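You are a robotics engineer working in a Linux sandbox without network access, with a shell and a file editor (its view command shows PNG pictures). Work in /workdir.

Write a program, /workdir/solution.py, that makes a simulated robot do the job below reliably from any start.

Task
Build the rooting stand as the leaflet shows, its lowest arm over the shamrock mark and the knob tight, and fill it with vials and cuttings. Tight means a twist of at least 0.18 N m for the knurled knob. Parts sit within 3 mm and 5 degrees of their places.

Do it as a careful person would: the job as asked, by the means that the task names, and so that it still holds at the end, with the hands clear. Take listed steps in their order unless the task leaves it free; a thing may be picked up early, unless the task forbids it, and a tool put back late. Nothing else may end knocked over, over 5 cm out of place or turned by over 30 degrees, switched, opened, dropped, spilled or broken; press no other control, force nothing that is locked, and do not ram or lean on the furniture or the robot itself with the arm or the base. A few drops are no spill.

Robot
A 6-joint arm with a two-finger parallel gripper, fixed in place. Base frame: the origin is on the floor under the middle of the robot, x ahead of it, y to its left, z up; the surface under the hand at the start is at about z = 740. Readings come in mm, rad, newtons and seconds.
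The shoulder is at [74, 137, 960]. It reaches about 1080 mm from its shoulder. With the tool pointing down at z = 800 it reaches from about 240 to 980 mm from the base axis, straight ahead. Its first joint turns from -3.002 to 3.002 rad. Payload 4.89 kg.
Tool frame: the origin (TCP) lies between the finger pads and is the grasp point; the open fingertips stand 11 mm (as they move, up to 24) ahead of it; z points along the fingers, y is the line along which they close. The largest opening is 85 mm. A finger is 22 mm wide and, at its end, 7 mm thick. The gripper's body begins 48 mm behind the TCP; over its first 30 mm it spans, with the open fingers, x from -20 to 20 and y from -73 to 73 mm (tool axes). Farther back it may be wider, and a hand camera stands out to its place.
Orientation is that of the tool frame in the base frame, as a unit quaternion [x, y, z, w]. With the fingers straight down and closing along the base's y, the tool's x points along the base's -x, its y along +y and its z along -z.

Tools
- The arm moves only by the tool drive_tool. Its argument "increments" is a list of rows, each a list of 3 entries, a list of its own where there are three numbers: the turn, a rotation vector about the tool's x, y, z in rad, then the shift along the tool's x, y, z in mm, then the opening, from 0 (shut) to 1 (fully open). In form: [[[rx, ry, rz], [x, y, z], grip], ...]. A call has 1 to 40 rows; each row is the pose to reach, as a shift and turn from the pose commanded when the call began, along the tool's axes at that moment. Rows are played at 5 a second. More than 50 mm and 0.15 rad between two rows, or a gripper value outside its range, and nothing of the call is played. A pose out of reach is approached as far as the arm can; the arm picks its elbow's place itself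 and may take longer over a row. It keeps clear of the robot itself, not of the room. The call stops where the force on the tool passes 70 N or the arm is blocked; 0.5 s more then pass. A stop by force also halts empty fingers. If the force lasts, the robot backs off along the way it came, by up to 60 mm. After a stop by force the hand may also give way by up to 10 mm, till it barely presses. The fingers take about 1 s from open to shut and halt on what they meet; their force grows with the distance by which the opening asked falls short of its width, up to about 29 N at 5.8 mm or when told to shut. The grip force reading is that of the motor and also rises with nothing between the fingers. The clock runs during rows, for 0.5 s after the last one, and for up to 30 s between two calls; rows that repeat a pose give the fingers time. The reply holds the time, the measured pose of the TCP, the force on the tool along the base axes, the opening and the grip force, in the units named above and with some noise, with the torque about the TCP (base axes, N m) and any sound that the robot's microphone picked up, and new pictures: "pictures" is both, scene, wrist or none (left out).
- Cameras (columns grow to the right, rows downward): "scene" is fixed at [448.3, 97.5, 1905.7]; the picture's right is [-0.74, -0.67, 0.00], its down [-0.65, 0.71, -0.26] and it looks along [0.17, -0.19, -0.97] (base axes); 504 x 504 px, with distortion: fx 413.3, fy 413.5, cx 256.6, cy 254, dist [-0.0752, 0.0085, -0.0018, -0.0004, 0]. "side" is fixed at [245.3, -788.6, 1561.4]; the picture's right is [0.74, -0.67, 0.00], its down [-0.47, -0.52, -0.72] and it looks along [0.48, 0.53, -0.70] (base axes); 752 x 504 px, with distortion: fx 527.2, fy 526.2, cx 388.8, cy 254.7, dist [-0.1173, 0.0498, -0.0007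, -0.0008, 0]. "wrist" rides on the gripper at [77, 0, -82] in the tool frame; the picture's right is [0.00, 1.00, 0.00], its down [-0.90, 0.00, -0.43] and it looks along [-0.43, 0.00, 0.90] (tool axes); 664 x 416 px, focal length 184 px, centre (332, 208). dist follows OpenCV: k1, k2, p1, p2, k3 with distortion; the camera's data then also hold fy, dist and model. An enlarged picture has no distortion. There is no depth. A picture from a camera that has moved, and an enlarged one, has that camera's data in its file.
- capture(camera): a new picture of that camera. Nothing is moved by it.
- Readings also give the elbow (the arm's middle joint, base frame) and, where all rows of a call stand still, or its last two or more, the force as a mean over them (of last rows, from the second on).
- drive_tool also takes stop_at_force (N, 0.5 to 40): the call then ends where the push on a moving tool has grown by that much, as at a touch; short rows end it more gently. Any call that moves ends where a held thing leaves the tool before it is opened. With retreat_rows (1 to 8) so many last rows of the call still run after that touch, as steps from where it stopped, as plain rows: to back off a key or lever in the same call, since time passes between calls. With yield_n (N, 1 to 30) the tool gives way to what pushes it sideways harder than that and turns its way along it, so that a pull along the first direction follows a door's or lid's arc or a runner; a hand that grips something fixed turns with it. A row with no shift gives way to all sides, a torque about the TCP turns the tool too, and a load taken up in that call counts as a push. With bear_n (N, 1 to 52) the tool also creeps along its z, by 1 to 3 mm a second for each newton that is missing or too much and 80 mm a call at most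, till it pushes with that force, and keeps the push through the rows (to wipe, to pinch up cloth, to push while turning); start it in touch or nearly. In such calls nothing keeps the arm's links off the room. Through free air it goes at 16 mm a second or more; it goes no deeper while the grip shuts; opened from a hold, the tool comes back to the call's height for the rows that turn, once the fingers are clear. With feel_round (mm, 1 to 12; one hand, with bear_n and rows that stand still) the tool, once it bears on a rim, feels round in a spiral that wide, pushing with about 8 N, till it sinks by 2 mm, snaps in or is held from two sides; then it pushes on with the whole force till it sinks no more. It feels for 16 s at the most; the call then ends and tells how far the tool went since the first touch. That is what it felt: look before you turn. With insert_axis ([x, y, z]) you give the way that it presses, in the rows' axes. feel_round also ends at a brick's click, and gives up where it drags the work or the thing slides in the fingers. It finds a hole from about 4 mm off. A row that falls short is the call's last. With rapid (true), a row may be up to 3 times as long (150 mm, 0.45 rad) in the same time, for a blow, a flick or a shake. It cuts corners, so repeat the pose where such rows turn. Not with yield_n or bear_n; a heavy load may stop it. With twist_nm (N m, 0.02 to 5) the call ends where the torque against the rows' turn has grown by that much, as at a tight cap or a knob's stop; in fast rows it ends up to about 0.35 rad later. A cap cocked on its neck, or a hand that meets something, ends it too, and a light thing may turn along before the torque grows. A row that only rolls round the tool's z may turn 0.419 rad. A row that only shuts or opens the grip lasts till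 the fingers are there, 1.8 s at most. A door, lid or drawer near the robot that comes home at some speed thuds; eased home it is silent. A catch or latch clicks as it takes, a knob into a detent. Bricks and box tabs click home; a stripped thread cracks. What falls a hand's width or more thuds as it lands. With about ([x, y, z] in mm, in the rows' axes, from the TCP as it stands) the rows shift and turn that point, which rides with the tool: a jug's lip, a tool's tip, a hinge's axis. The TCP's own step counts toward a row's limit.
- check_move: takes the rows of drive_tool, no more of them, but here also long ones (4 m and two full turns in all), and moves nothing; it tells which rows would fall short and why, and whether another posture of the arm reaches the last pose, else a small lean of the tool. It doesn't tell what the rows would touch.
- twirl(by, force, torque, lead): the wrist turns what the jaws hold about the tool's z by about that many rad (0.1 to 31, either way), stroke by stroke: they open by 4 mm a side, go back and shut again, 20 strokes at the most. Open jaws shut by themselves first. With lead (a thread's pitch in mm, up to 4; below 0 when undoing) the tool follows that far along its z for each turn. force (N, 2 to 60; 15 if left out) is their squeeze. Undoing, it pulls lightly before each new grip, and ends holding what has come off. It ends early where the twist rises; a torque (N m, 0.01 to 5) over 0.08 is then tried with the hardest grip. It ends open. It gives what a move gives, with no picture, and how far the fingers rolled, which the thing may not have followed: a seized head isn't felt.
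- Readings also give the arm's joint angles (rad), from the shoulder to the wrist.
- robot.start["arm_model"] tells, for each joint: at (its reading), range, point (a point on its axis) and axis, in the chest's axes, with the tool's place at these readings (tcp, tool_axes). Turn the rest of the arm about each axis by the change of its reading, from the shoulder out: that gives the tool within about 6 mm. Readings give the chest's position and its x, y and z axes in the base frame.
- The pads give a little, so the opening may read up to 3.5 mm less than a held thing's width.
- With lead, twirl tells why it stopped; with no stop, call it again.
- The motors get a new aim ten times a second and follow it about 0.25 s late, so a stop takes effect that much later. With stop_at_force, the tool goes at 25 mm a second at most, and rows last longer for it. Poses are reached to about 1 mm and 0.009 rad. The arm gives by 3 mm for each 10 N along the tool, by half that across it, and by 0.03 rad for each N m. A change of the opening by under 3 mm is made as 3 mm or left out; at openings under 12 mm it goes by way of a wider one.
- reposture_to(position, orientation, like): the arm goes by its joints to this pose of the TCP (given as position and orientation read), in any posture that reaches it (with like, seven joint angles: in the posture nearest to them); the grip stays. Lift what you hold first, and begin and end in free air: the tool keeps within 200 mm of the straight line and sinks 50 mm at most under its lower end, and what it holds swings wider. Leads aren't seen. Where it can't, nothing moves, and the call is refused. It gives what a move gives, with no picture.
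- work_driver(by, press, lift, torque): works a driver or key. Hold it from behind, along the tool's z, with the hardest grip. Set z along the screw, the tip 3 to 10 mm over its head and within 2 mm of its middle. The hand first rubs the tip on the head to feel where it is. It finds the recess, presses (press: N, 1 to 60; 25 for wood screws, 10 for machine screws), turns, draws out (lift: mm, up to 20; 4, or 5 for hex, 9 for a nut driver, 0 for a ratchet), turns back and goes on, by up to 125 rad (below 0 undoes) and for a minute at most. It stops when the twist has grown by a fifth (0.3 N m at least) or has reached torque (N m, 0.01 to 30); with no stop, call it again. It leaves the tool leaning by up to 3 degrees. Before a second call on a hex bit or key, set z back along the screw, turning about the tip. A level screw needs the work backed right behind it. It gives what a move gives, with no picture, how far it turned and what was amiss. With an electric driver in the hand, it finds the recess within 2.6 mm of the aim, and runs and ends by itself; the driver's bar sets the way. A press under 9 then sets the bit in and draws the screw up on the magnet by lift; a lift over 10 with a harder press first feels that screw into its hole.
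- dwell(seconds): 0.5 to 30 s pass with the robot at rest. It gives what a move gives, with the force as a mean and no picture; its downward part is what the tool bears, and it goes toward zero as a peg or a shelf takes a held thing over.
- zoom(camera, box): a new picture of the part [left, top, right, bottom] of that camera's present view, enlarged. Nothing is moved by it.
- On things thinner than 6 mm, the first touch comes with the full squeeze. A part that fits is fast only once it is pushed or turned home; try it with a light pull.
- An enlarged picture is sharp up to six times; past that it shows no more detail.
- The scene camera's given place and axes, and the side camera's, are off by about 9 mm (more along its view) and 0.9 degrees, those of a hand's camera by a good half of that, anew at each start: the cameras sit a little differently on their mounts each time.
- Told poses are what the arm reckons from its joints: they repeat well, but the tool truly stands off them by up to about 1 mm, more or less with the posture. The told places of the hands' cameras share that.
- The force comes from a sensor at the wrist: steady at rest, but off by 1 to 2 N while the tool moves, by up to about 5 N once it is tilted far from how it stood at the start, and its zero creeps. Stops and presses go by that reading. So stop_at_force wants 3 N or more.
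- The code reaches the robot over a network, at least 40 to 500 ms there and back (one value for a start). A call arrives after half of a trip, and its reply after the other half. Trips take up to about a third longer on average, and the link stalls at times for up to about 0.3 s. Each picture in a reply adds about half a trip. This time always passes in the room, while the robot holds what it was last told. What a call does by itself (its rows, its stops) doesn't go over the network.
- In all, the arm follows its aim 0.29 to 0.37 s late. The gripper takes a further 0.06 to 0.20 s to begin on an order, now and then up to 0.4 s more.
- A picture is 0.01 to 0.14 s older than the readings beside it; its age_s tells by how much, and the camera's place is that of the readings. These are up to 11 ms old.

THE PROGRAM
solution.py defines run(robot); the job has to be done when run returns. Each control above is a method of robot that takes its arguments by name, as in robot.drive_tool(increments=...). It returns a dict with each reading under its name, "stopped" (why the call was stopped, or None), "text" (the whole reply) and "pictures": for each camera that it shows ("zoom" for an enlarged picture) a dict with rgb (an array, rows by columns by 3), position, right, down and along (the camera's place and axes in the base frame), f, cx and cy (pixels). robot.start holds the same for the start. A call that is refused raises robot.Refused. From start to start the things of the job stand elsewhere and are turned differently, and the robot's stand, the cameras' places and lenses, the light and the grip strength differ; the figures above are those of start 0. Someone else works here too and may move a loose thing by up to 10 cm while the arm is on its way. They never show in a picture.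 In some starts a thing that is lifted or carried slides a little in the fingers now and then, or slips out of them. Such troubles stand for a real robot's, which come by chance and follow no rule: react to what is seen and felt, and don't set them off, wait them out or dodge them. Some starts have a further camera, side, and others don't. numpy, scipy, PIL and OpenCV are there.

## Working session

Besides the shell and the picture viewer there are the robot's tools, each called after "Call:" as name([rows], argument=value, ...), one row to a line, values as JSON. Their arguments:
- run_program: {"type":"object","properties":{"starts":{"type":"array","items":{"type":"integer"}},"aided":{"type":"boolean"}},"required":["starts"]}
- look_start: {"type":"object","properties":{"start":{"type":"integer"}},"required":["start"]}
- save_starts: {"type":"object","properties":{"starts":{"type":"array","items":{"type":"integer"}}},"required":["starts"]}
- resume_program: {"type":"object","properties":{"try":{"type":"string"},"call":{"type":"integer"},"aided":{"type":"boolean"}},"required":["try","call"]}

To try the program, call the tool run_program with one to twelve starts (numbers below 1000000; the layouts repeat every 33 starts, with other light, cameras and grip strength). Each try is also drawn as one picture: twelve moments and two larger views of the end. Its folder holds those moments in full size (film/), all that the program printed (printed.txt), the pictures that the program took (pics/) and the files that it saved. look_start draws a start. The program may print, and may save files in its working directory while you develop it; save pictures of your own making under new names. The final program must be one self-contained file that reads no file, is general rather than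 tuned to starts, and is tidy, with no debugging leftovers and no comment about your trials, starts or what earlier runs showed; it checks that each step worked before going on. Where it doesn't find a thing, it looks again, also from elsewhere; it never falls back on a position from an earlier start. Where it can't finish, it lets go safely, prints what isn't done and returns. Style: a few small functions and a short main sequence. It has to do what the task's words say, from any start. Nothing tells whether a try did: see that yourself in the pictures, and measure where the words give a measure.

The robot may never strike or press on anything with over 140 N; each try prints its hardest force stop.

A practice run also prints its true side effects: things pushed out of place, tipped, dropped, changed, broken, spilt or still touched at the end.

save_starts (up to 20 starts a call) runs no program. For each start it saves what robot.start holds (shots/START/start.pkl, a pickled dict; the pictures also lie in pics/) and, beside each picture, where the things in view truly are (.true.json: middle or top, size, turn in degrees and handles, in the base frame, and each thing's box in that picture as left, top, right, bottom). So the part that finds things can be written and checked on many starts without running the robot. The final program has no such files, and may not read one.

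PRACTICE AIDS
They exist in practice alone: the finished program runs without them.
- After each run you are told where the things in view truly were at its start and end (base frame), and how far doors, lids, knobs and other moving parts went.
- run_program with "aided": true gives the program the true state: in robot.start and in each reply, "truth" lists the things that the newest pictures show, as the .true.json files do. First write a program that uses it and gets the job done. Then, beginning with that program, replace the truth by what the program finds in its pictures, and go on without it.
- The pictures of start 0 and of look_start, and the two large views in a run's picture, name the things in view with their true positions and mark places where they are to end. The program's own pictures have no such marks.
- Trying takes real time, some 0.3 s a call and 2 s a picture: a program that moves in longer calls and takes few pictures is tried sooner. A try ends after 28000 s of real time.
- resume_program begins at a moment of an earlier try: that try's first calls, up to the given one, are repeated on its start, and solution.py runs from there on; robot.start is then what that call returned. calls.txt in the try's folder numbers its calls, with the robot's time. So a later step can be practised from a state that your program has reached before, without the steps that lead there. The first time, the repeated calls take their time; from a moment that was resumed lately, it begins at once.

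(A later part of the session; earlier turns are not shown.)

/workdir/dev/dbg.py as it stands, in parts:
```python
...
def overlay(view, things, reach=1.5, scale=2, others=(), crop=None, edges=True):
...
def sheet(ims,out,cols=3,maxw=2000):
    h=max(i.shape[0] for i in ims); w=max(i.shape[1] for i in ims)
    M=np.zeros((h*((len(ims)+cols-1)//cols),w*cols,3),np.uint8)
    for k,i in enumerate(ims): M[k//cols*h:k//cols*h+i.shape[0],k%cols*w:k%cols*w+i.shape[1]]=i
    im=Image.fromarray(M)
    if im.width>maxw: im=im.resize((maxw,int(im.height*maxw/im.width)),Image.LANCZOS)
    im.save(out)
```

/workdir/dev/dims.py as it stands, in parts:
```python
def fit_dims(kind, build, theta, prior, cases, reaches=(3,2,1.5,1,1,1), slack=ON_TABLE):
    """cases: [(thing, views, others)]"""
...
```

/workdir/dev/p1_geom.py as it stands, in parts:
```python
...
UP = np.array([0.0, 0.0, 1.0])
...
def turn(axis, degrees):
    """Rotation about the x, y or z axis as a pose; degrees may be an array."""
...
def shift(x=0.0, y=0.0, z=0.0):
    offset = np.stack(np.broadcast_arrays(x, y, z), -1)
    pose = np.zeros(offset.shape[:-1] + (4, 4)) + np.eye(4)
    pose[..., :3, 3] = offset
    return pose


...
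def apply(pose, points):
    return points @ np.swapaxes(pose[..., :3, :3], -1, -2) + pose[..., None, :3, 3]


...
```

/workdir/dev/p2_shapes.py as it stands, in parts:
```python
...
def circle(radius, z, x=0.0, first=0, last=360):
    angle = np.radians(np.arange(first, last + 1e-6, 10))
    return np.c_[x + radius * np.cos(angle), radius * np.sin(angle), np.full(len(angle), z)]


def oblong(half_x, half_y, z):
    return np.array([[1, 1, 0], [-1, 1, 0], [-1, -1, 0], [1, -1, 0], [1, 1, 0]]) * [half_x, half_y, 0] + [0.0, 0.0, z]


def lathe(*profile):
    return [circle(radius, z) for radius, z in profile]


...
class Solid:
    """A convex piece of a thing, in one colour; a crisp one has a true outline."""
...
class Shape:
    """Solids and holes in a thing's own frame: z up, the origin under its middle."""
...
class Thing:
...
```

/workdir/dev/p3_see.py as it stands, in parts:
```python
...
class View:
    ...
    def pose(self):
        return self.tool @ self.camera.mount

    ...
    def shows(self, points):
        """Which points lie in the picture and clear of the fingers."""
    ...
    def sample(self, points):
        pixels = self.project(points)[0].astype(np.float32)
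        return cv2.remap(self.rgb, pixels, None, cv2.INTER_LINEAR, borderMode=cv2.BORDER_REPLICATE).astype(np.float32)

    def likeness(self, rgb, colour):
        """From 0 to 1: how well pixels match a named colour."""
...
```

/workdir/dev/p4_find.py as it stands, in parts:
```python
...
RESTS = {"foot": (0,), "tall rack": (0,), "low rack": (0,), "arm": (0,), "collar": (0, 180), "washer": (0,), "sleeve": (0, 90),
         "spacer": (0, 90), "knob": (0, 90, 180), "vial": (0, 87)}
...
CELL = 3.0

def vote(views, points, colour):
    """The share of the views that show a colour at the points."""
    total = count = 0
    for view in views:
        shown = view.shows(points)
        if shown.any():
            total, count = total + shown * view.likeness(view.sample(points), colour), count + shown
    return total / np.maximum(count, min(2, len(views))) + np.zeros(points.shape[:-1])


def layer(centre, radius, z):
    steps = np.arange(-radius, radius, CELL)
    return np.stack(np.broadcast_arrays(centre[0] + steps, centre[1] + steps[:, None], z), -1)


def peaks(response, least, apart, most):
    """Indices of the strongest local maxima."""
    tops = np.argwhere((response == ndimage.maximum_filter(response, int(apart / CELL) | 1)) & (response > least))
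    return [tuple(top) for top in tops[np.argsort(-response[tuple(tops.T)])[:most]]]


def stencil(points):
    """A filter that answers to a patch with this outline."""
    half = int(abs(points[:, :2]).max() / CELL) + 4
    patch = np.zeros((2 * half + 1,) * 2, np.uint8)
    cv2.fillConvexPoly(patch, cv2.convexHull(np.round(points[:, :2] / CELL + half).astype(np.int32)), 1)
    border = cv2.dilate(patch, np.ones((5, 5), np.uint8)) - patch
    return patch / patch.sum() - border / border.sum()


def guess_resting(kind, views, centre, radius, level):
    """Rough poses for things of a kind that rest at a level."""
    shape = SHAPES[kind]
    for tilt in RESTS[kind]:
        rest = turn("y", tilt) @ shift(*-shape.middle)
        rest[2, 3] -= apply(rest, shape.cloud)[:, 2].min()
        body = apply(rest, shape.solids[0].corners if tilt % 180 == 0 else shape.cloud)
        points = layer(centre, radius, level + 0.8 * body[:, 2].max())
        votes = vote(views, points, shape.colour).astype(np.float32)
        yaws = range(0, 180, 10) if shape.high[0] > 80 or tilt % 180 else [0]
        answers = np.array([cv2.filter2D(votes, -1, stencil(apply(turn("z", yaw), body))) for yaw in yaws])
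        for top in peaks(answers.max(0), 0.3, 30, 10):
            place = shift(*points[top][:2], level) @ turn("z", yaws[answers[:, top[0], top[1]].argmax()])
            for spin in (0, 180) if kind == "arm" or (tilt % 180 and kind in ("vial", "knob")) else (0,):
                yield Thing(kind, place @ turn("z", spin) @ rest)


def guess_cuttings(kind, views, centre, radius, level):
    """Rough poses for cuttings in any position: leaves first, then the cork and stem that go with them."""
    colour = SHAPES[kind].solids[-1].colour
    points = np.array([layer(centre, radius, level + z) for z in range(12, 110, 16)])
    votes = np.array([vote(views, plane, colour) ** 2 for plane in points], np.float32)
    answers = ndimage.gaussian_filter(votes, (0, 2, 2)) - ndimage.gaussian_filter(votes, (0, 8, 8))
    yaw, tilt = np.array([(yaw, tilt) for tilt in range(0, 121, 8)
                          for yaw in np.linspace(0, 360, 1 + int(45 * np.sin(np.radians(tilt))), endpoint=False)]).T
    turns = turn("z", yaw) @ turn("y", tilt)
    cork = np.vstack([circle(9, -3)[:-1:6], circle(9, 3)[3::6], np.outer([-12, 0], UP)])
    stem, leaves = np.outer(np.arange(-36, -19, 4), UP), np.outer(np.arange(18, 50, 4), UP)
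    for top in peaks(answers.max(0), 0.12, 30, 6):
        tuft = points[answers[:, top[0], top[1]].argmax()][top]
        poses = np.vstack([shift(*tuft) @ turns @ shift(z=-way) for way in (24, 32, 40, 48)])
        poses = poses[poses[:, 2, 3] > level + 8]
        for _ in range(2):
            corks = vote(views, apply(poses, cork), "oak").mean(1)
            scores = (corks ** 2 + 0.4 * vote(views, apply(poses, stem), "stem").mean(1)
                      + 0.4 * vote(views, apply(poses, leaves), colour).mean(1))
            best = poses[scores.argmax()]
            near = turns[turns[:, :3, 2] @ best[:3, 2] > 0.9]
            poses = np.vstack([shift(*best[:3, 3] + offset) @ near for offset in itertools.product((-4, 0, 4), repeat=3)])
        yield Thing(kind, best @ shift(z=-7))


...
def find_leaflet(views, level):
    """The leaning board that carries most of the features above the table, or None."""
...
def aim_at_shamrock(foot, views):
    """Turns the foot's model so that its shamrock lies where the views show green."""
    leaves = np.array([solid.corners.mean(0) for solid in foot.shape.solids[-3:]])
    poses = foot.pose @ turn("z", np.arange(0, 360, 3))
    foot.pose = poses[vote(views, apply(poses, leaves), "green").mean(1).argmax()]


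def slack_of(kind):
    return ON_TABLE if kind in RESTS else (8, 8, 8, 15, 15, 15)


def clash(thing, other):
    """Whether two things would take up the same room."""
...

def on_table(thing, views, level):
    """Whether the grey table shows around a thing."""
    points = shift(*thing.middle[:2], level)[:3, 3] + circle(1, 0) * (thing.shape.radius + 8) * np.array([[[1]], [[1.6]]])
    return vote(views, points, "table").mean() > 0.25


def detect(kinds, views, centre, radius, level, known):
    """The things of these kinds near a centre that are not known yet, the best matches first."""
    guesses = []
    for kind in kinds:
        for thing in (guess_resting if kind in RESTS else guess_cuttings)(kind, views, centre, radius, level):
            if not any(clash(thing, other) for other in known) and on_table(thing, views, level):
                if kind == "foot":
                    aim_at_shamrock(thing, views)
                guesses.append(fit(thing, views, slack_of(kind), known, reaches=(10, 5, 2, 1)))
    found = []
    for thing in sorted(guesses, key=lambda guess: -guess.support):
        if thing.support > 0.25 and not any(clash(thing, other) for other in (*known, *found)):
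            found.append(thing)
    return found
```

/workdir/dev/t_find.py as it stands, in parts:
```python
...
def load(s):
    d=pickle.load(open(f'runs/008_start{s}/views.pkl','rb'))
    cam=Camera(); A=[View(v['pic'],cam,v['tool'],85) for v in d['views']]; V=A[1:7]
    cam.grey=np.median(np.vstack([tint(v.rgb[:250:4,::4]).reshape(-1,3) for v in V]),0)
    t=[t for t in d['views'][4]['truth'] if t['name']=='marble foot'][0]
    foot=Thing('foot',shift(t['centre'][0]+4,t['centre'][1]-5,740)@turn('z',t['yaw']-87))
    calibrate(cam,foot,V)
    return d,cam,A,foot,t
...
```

View /workdir/pics/a.png

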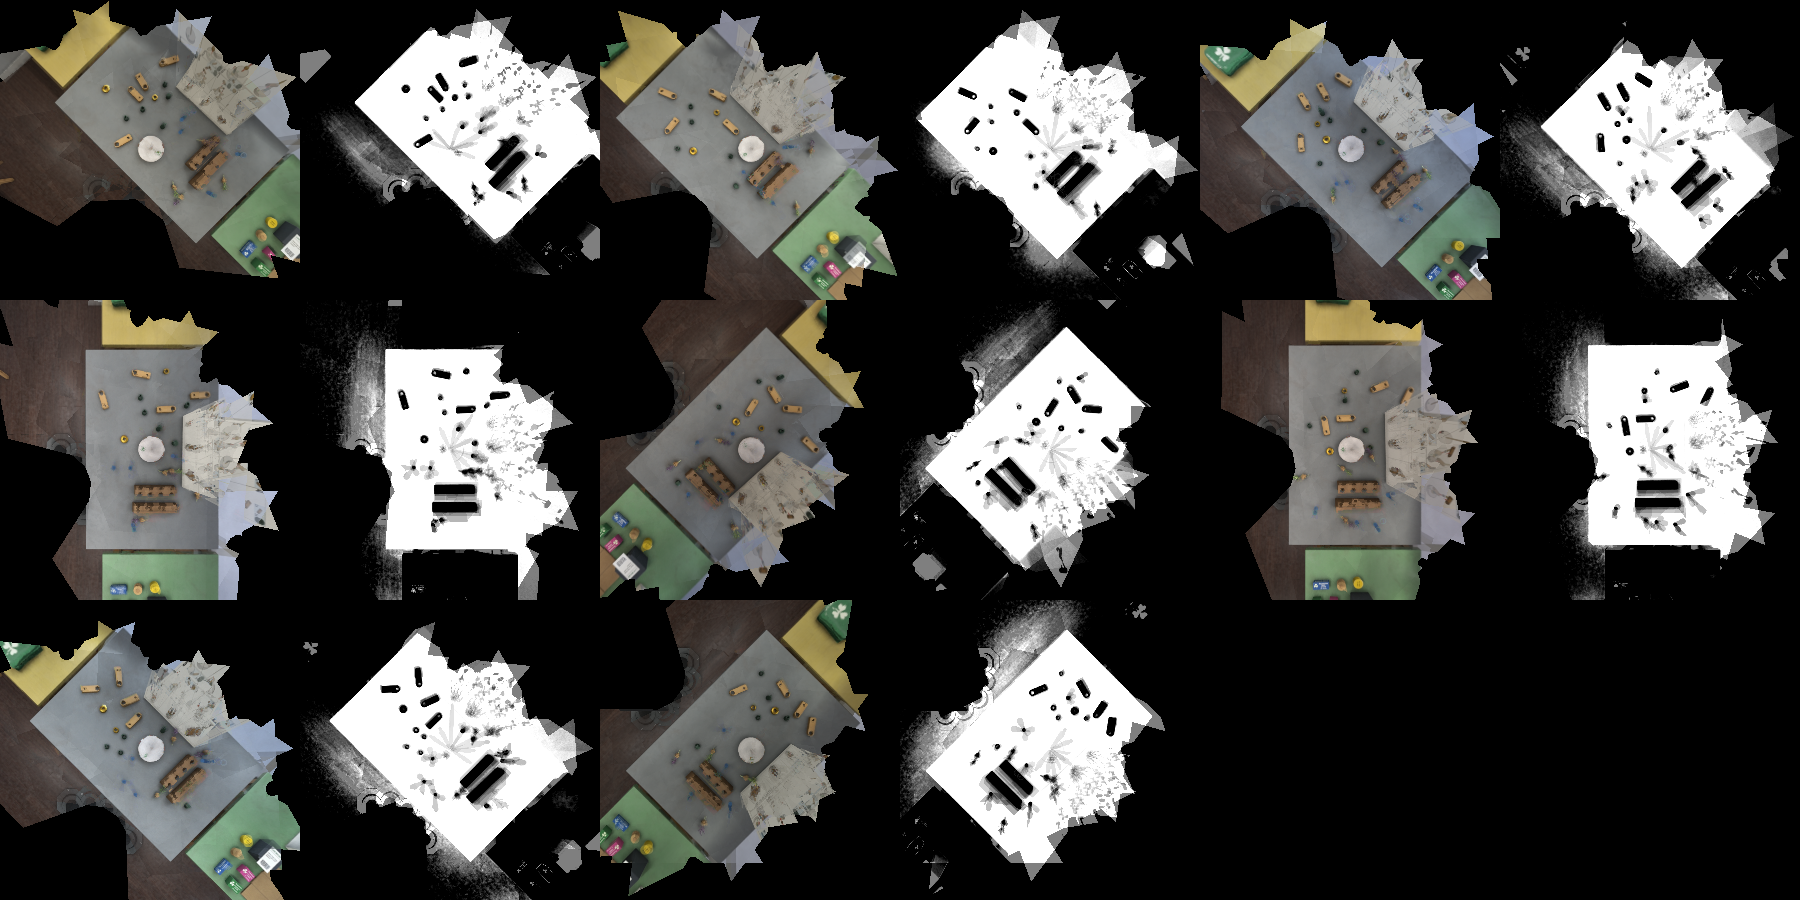

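```bash
cd /workdir && python3 - <<'E'
s=open('dev/p4_find.py').read()
a=s.index('def vote('); b=s.index('def stencil')
s=s[:a]+'''def vote(views, points, colour):
    """The share of the views that show a colour at the points."""
    total, count = np.zeros((2, *points.shape[:-1]), np.float32)
    for view in views:
        shown = view.shows(points)
        if shown.any():
            total[shown] += view.likeness(view.sample(points)[shown], colour)
            count += shown
    return total / np.maximum(count, min(2, len(views)))


class Patch:
    """A square of the table's plane as some views show it."""

    def __init__(self, views, centre, radius, level):
        steps = np.arange(-radius, radius, CELL)
        self.views, self.level = views, level
        self.points = np.stack(np.broadcast_arrays(centre[0] + steps, centre[1] + steps[:, None], level), -1)
        self.grey = vote(views, self.points, "table")
        self.table = ndimage.uniform_filter(self.grey, int(150 / CELL)) > 0.2

    def votes(self, colour, height):
        return vote(self.views, self.points + height * UP, colour)

    def peaks(self, answers, least):
        """Places on the table where a stack of answers peaks, each with the layer that peaks there."""
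        best = answers.max(0) * self.table
        tops = np.argwhere((best == ndimage.maximum_filter(best, int(33 / CELL))) & (best > least))
        return [(self.points[i, j], answers[:, i, j].argmax()) for i, j in tops[np.argsort(-best[tuple(tops.T)])[:10]]]


'''+s[b:]
a=s.index('def guess_resting'); b=s.index('    yaw, tilt = np.array([(yaw, tilt)')
s=s[:a]+'''def guess_resting(kind, patch):
    """Rough poses for things of a kind that rest on the table."""
    shape = SHAPES[kind]
    for tilt in RESTS[kind]:
        rest = turn("y", tilt) @ shift(*-shape.middle)
        rest[2, 3] -= apply(rest, shape.cloud)[:, 2].min()
        body = apply(rest, shape.solids[0].corners if tilt % 180 == 0 else shape.cloud)
        votes = patch.votes(shape.colour, 0.8 * body[:, 2].max())
        yaws = range(0, 180, 10) if shape.high[0] > 80 or tilt % 180 else [0]
        answers = np.array([cv2.filter2D(votes, -1, stencil(apply(turn("z", yaw), body))) for yaw in yaws])
        for place, k in patch.peaks(answers, 0.3):
            for spin in (0, 180) if kind == "arm" or (tilt % 180 and kind in ("vial", "knob")) else (0,):
                yield Thing(kind, shift(*place) @ turn("z", yaws[k] + spin) @ rest)


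def guess_cuttings(kind, patch):
    """Rough poses for cuttings in any position: leaves first, then the cork and stem that go with them."""
    colour, heights, views = SHAPES[kind].solids[-1].colour, range(12, 110, 16), patch.views
    votes = np.array([patch.votes(colour, height) ** 2 for height in heights])
    answers = ndimage.gaussian_filter(votes, (0, 2, 2)) - ndimage.gaussian_filter(votes, (0, 8, 8))
'''+s[b:]
s=s.replace('''    for top in peaks(answers.max(0), 0.12, 30, 6):
        tuft = points[answers[:, top[0], top[1]].argmax()][top]
        poses = np.vstack([shift(*tuft) @ turns @ shift(z=-way) for way in (24, 32, 40, 48)])
        poses = poses[poses[:, 2, 3] > level + 8]''','''    for place, k in patch.peaks(answers, 0.12):
        poses = np.vstack([shift(*place + heights[k] * UP) @ turns @ shift(z=-way) for way in (24, 32, 40, 48)])
        poses = poses[poses[:, 2, 3] > patch.level + 8]''')
a=s.index('def on_table'); b=s.index('    found = []\n    for thing in sorted')
s=s[:a]+'''def detect(kinds, patch, known):
    """The things of these kinds on a patch that are not known yet, the best matches first."""
    guesses = []
    for kind in kinds:
        for thing in (guess_resting if kind in RESTS else guess_cuttings)(kind, patch):
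            if not any(clash(thing, other) for other in known):
                if kind == "foot":
                    aim_at_shamrock(thing, patch.views)
                guesses.append(fit(thing, patch.views, slack_of(kind), known, reaches=(10, 5, 2, 1)))
'''+s[b:]
open('dev/p4_find.py','w').write(s)
E
cat > dev/t_map.py <<'E'
__name__='x'
exec(open('dev/t_find.py').read()); exec(open('dev/dims.py').read())
ims=[];cases=[];arms=[];cols=[]
for s in map(int,sys.argv[1:]):
    d,cam,A,foot,t=load(s); t0=time.time(); V=A[1:]
    L=find_leaflet(A,740); known=[foot,L]; patch=Patch(V,foot.middle,750,740)
    known+=detect(['tall rack','low rack'],patch,known)
    F=detect(['arm','collar','washer','sleeve','spacer','knob','vial'],patch,known); known+=F
    C=detect(['spider','purple'],patch,known); known+=C
    print(s,'%.0fs'%(time.time()-t0),' '.join('%s:%.2f'%(k.kind,k.support) for k in known if k.support<.6 or k in C))
    cases+=[(c,V,[k for k in known if k is not c],slack_of('spider')) for c in C if c.support>.7 and c.kind=='spider']
    arms+=[(c,V,[k for k in known if k is not c]) for c in F if c.support>.6 and c.kind=='arm']
    if s in (3,12,16):
        for g in guess_cuttings('spider',patch):
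            p0=g.pose.copy(); fit(g,V,slack_of('spider'),[k for k in known if k.kind!='spider'],reaches=(10,5,2,1)); print('   guess',p0[:3,3].round(),p0[:3,2].round(1),'->',g.pose[:3,3].round(),g.pose[:3,2].round(2),'%.2f'%g.support)
        ims+=[overlay(v,[k for k in known if k.support>.5],scale=1,edges=False) for v in A[7:11]]
sheet(ims,'pics/a.png',3)
fit_dims('spider',lambda R0,R1,h,r0,r1,z,rs,zs:Shape([Solid("oak", lathe((R0, 0), (R1,h))), Solid("oak", lathe((r0,z), (r1, 0))),Solid("stem", lathe((rs,zs), (rs,z))),Solid('leaf', lathe((3, 14), (20, 40), (22, 58), (10, 68)), crisp=False)],spacing=10),(13,13,14,7.5,9,-9,2.3,-33),(1,1,2,2,2,3,1,4),cases)
def arm(w,e,L,h,a,r,x):
    o=lambda z:np.vstack([circle(w,z,L,-90,90),oblong(e,w,z)[1:3]])
    return Shape([Solid("oak",[o(0),o(h)])],[[oblong(a,a,0.5),oblong(a,a,h-.5)],[circle(r,0.5,x),circle(r,h-.5,x)]],spacing=20)
fit_dims('arm',arm,(18,18,75,12,6.5,13,75),(1,2,2,1,1,1,2),arms)
E
python3 dev/t_map.py 3 4 12 16
```

```text
3 36s vial:0.30 spider:0.82 purple:0.78 purple:0.78 spider:0.25
   guess [771. 129. 757.] [ 0.2 -1.   0. ] -> [772. 127. 755.] [ 0.1  -0.99  0.08] 0.82
   guess [753.  84. 844.] [ 0.1 -0.9  0.3] -> [756.  82. 840.] [ 0.07 -0.91  0.41] 0.25
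   guess [1114.  -46.  805.] [-0.7 -0.1  0.7] -> [1114.  -46.  805.] [-0.73 -0.14  0.67] 0.00
   guess [1023. -176.  750.] [ 0.8 -0.6  0. ] -> [1022. -176.  749.] [ 0.76 -0.64  0.07] 0.07
   guess [792.  53. 758.] [ 0.6 -0.8  0. ] -> [790.  53. 759.] [ 0.6  -0.79  0.07] 0.15
   guess [1160.  -33.  760.] [ 0.8 -0.4 -0.4] -> [1160.  -33.  760.] [ 0.83 -0.4  -0.38] 0.01
   guess [706. -74. 743.] [-0.5 -0.8  0.4] -> [704. -73. 737.] [-0.55 -0.66  0.52] 0.15
   guess [ 660. -168.  746.] [-0.4  0.6  0.7] -> [ 662. -167.  746.] [-0.48  0.57  0.66] 0.16
   guess [755. -21. 764.] [-0.5 -0.7 -0.5] -> [755. -17. 746.] [-0.72 -0.66 -0.22] 0.11
   guess [626. -95. 824.] [-0.4  0.1  0.9] -> [622. -96. 822.] [-0.29  0.09  0.95] 0.03
4 35s spider:0.87 purple:0.84 purple:0.82 spider:0.81
12 39s sleeve:0.38 sleeve:0.35 vial:0.33 vial:0.32 vial:0.28 vial:0.27 purple:0.84 purple:0.79 spider:0.70 spider:0.39
   guess [750. 108. 756.] [1.  0.  0.2] -> [747. 106. 754.] [ 0.99 -0.1   0.09] 0.77
   guess [ 551. -398.  758.] [ 0.9 -0.1 -0.4] -> [ 549. -397.  753.] [ 0.97 -0.04 -0.25] 0.13
   guess [ 370. -390.  752.] [0.5 0.3 0.8] -> [ 368. -390.  753.] [0.53 0.27 0.8 ] 0.13
   guess [ 382. -392.  768.] [-0.6 -0.6 -0.5] -> [ 383. -391.  764.] [-0.69 -0.6  -0.42] 0.07
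   guess [ 432. -358.  831.] [0.9 0.1 0.3] -> [ 432. -358.  832.] [0.94 0.21 0.27] 0.14
   guess [ 433. -364.  817.] [0.7 0.3 0.7] -> [ 432. -365.  817.] [0.7  0.32 0.64] 0.13
   guess [ 555. -395.  771.] [-1.  -0.1  0.2] -> [ 554. -392.  765.] [-0.95  0.01  0.3 ] 0.15
   guess [ 438. -394.  746.] [ 1.  -0.1  0. ] -> [ 442. -393.  745.] [ 1.   -0.07  0.01] 0.16
   guess [ 757. -388.  822.] [-0.9  0.1  0.4] -> [ 756. -387.  821.] [-0.88  0.16  0.45] 0.21
   guess [875. -53. 811.] [-0.3  0.7  0.7] -> [875. -49. 811.] [-0.35  0.68  0.64] 0.39
16 35s sleeve:0.31 vial:0.29 vial:0.26 purple:0.84 spider:0.81 purple:0.75
   guess [604. 312. 781.] [0. 0. 1.] -> [601. 312. 780.] [0.02 0.   1.  ] 0.80
   guess [451. 279. 756.] [0.8 0.6 0.2] -> [452. 278. 754.] [0.73 0.68 0.11] 0.81
   guess [834. 131. 749.] [-0.7 -0.7  0.2] -> [837. 126. 747.] [-0.61 -0.75  0.27] 0.21
   guess [637. -54. 806.] [-0.6  0.4  0.7] -> [636. -56. 806.] [-0.6   0.46  0.66] 0.10
   guess [ 675. -107.  761.] [-0.7  0.7 -0.1] -> [ 671. -107.  752.] [-0.69  0.72  0.08] 0.15
   guess [709.  -3. 750.] [-0.5 -0.9  0. ] -> [708.  -1. 746.] [-0.61 -0.79  0.07] 0.16
   guess [682. -91. 820.] [-0.   0.4  0.9] -> [680. -95. 821.] [0.03 0.5  0.87] 0.06
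   guess [1111.   12.  808.] [ 0.8 -0.4 -0.5] -> [1111.   13.  807.] [ 0.77 -0.41 -0.49] 0.02
   guess [1121.   10.  800.] [ 0.8 -0.4 -0.5] -> [1123.   11.  801.] [ 0.74 -0.41 -0.53] 0.04
   guess [761.  60. 778.] [-0.6 -0.7 -0.2] -> [764.  60. 776.] [-0.61 -0.77 -0.18] 0.09
spider [ 13.25  12.64  13.48   7.02   9.27 -10.72   1.92 -33.23] +- [0.37 0.37 0.44 0.7  0.75 0.55 0.16 0.74] support 0.86
arm [17.39 17.24 75.16 12.25  6.48 12.64 75.  ] +- [0.07 0.24 0.25 0.17 0.15 0.1  0.24] support 0.76
```

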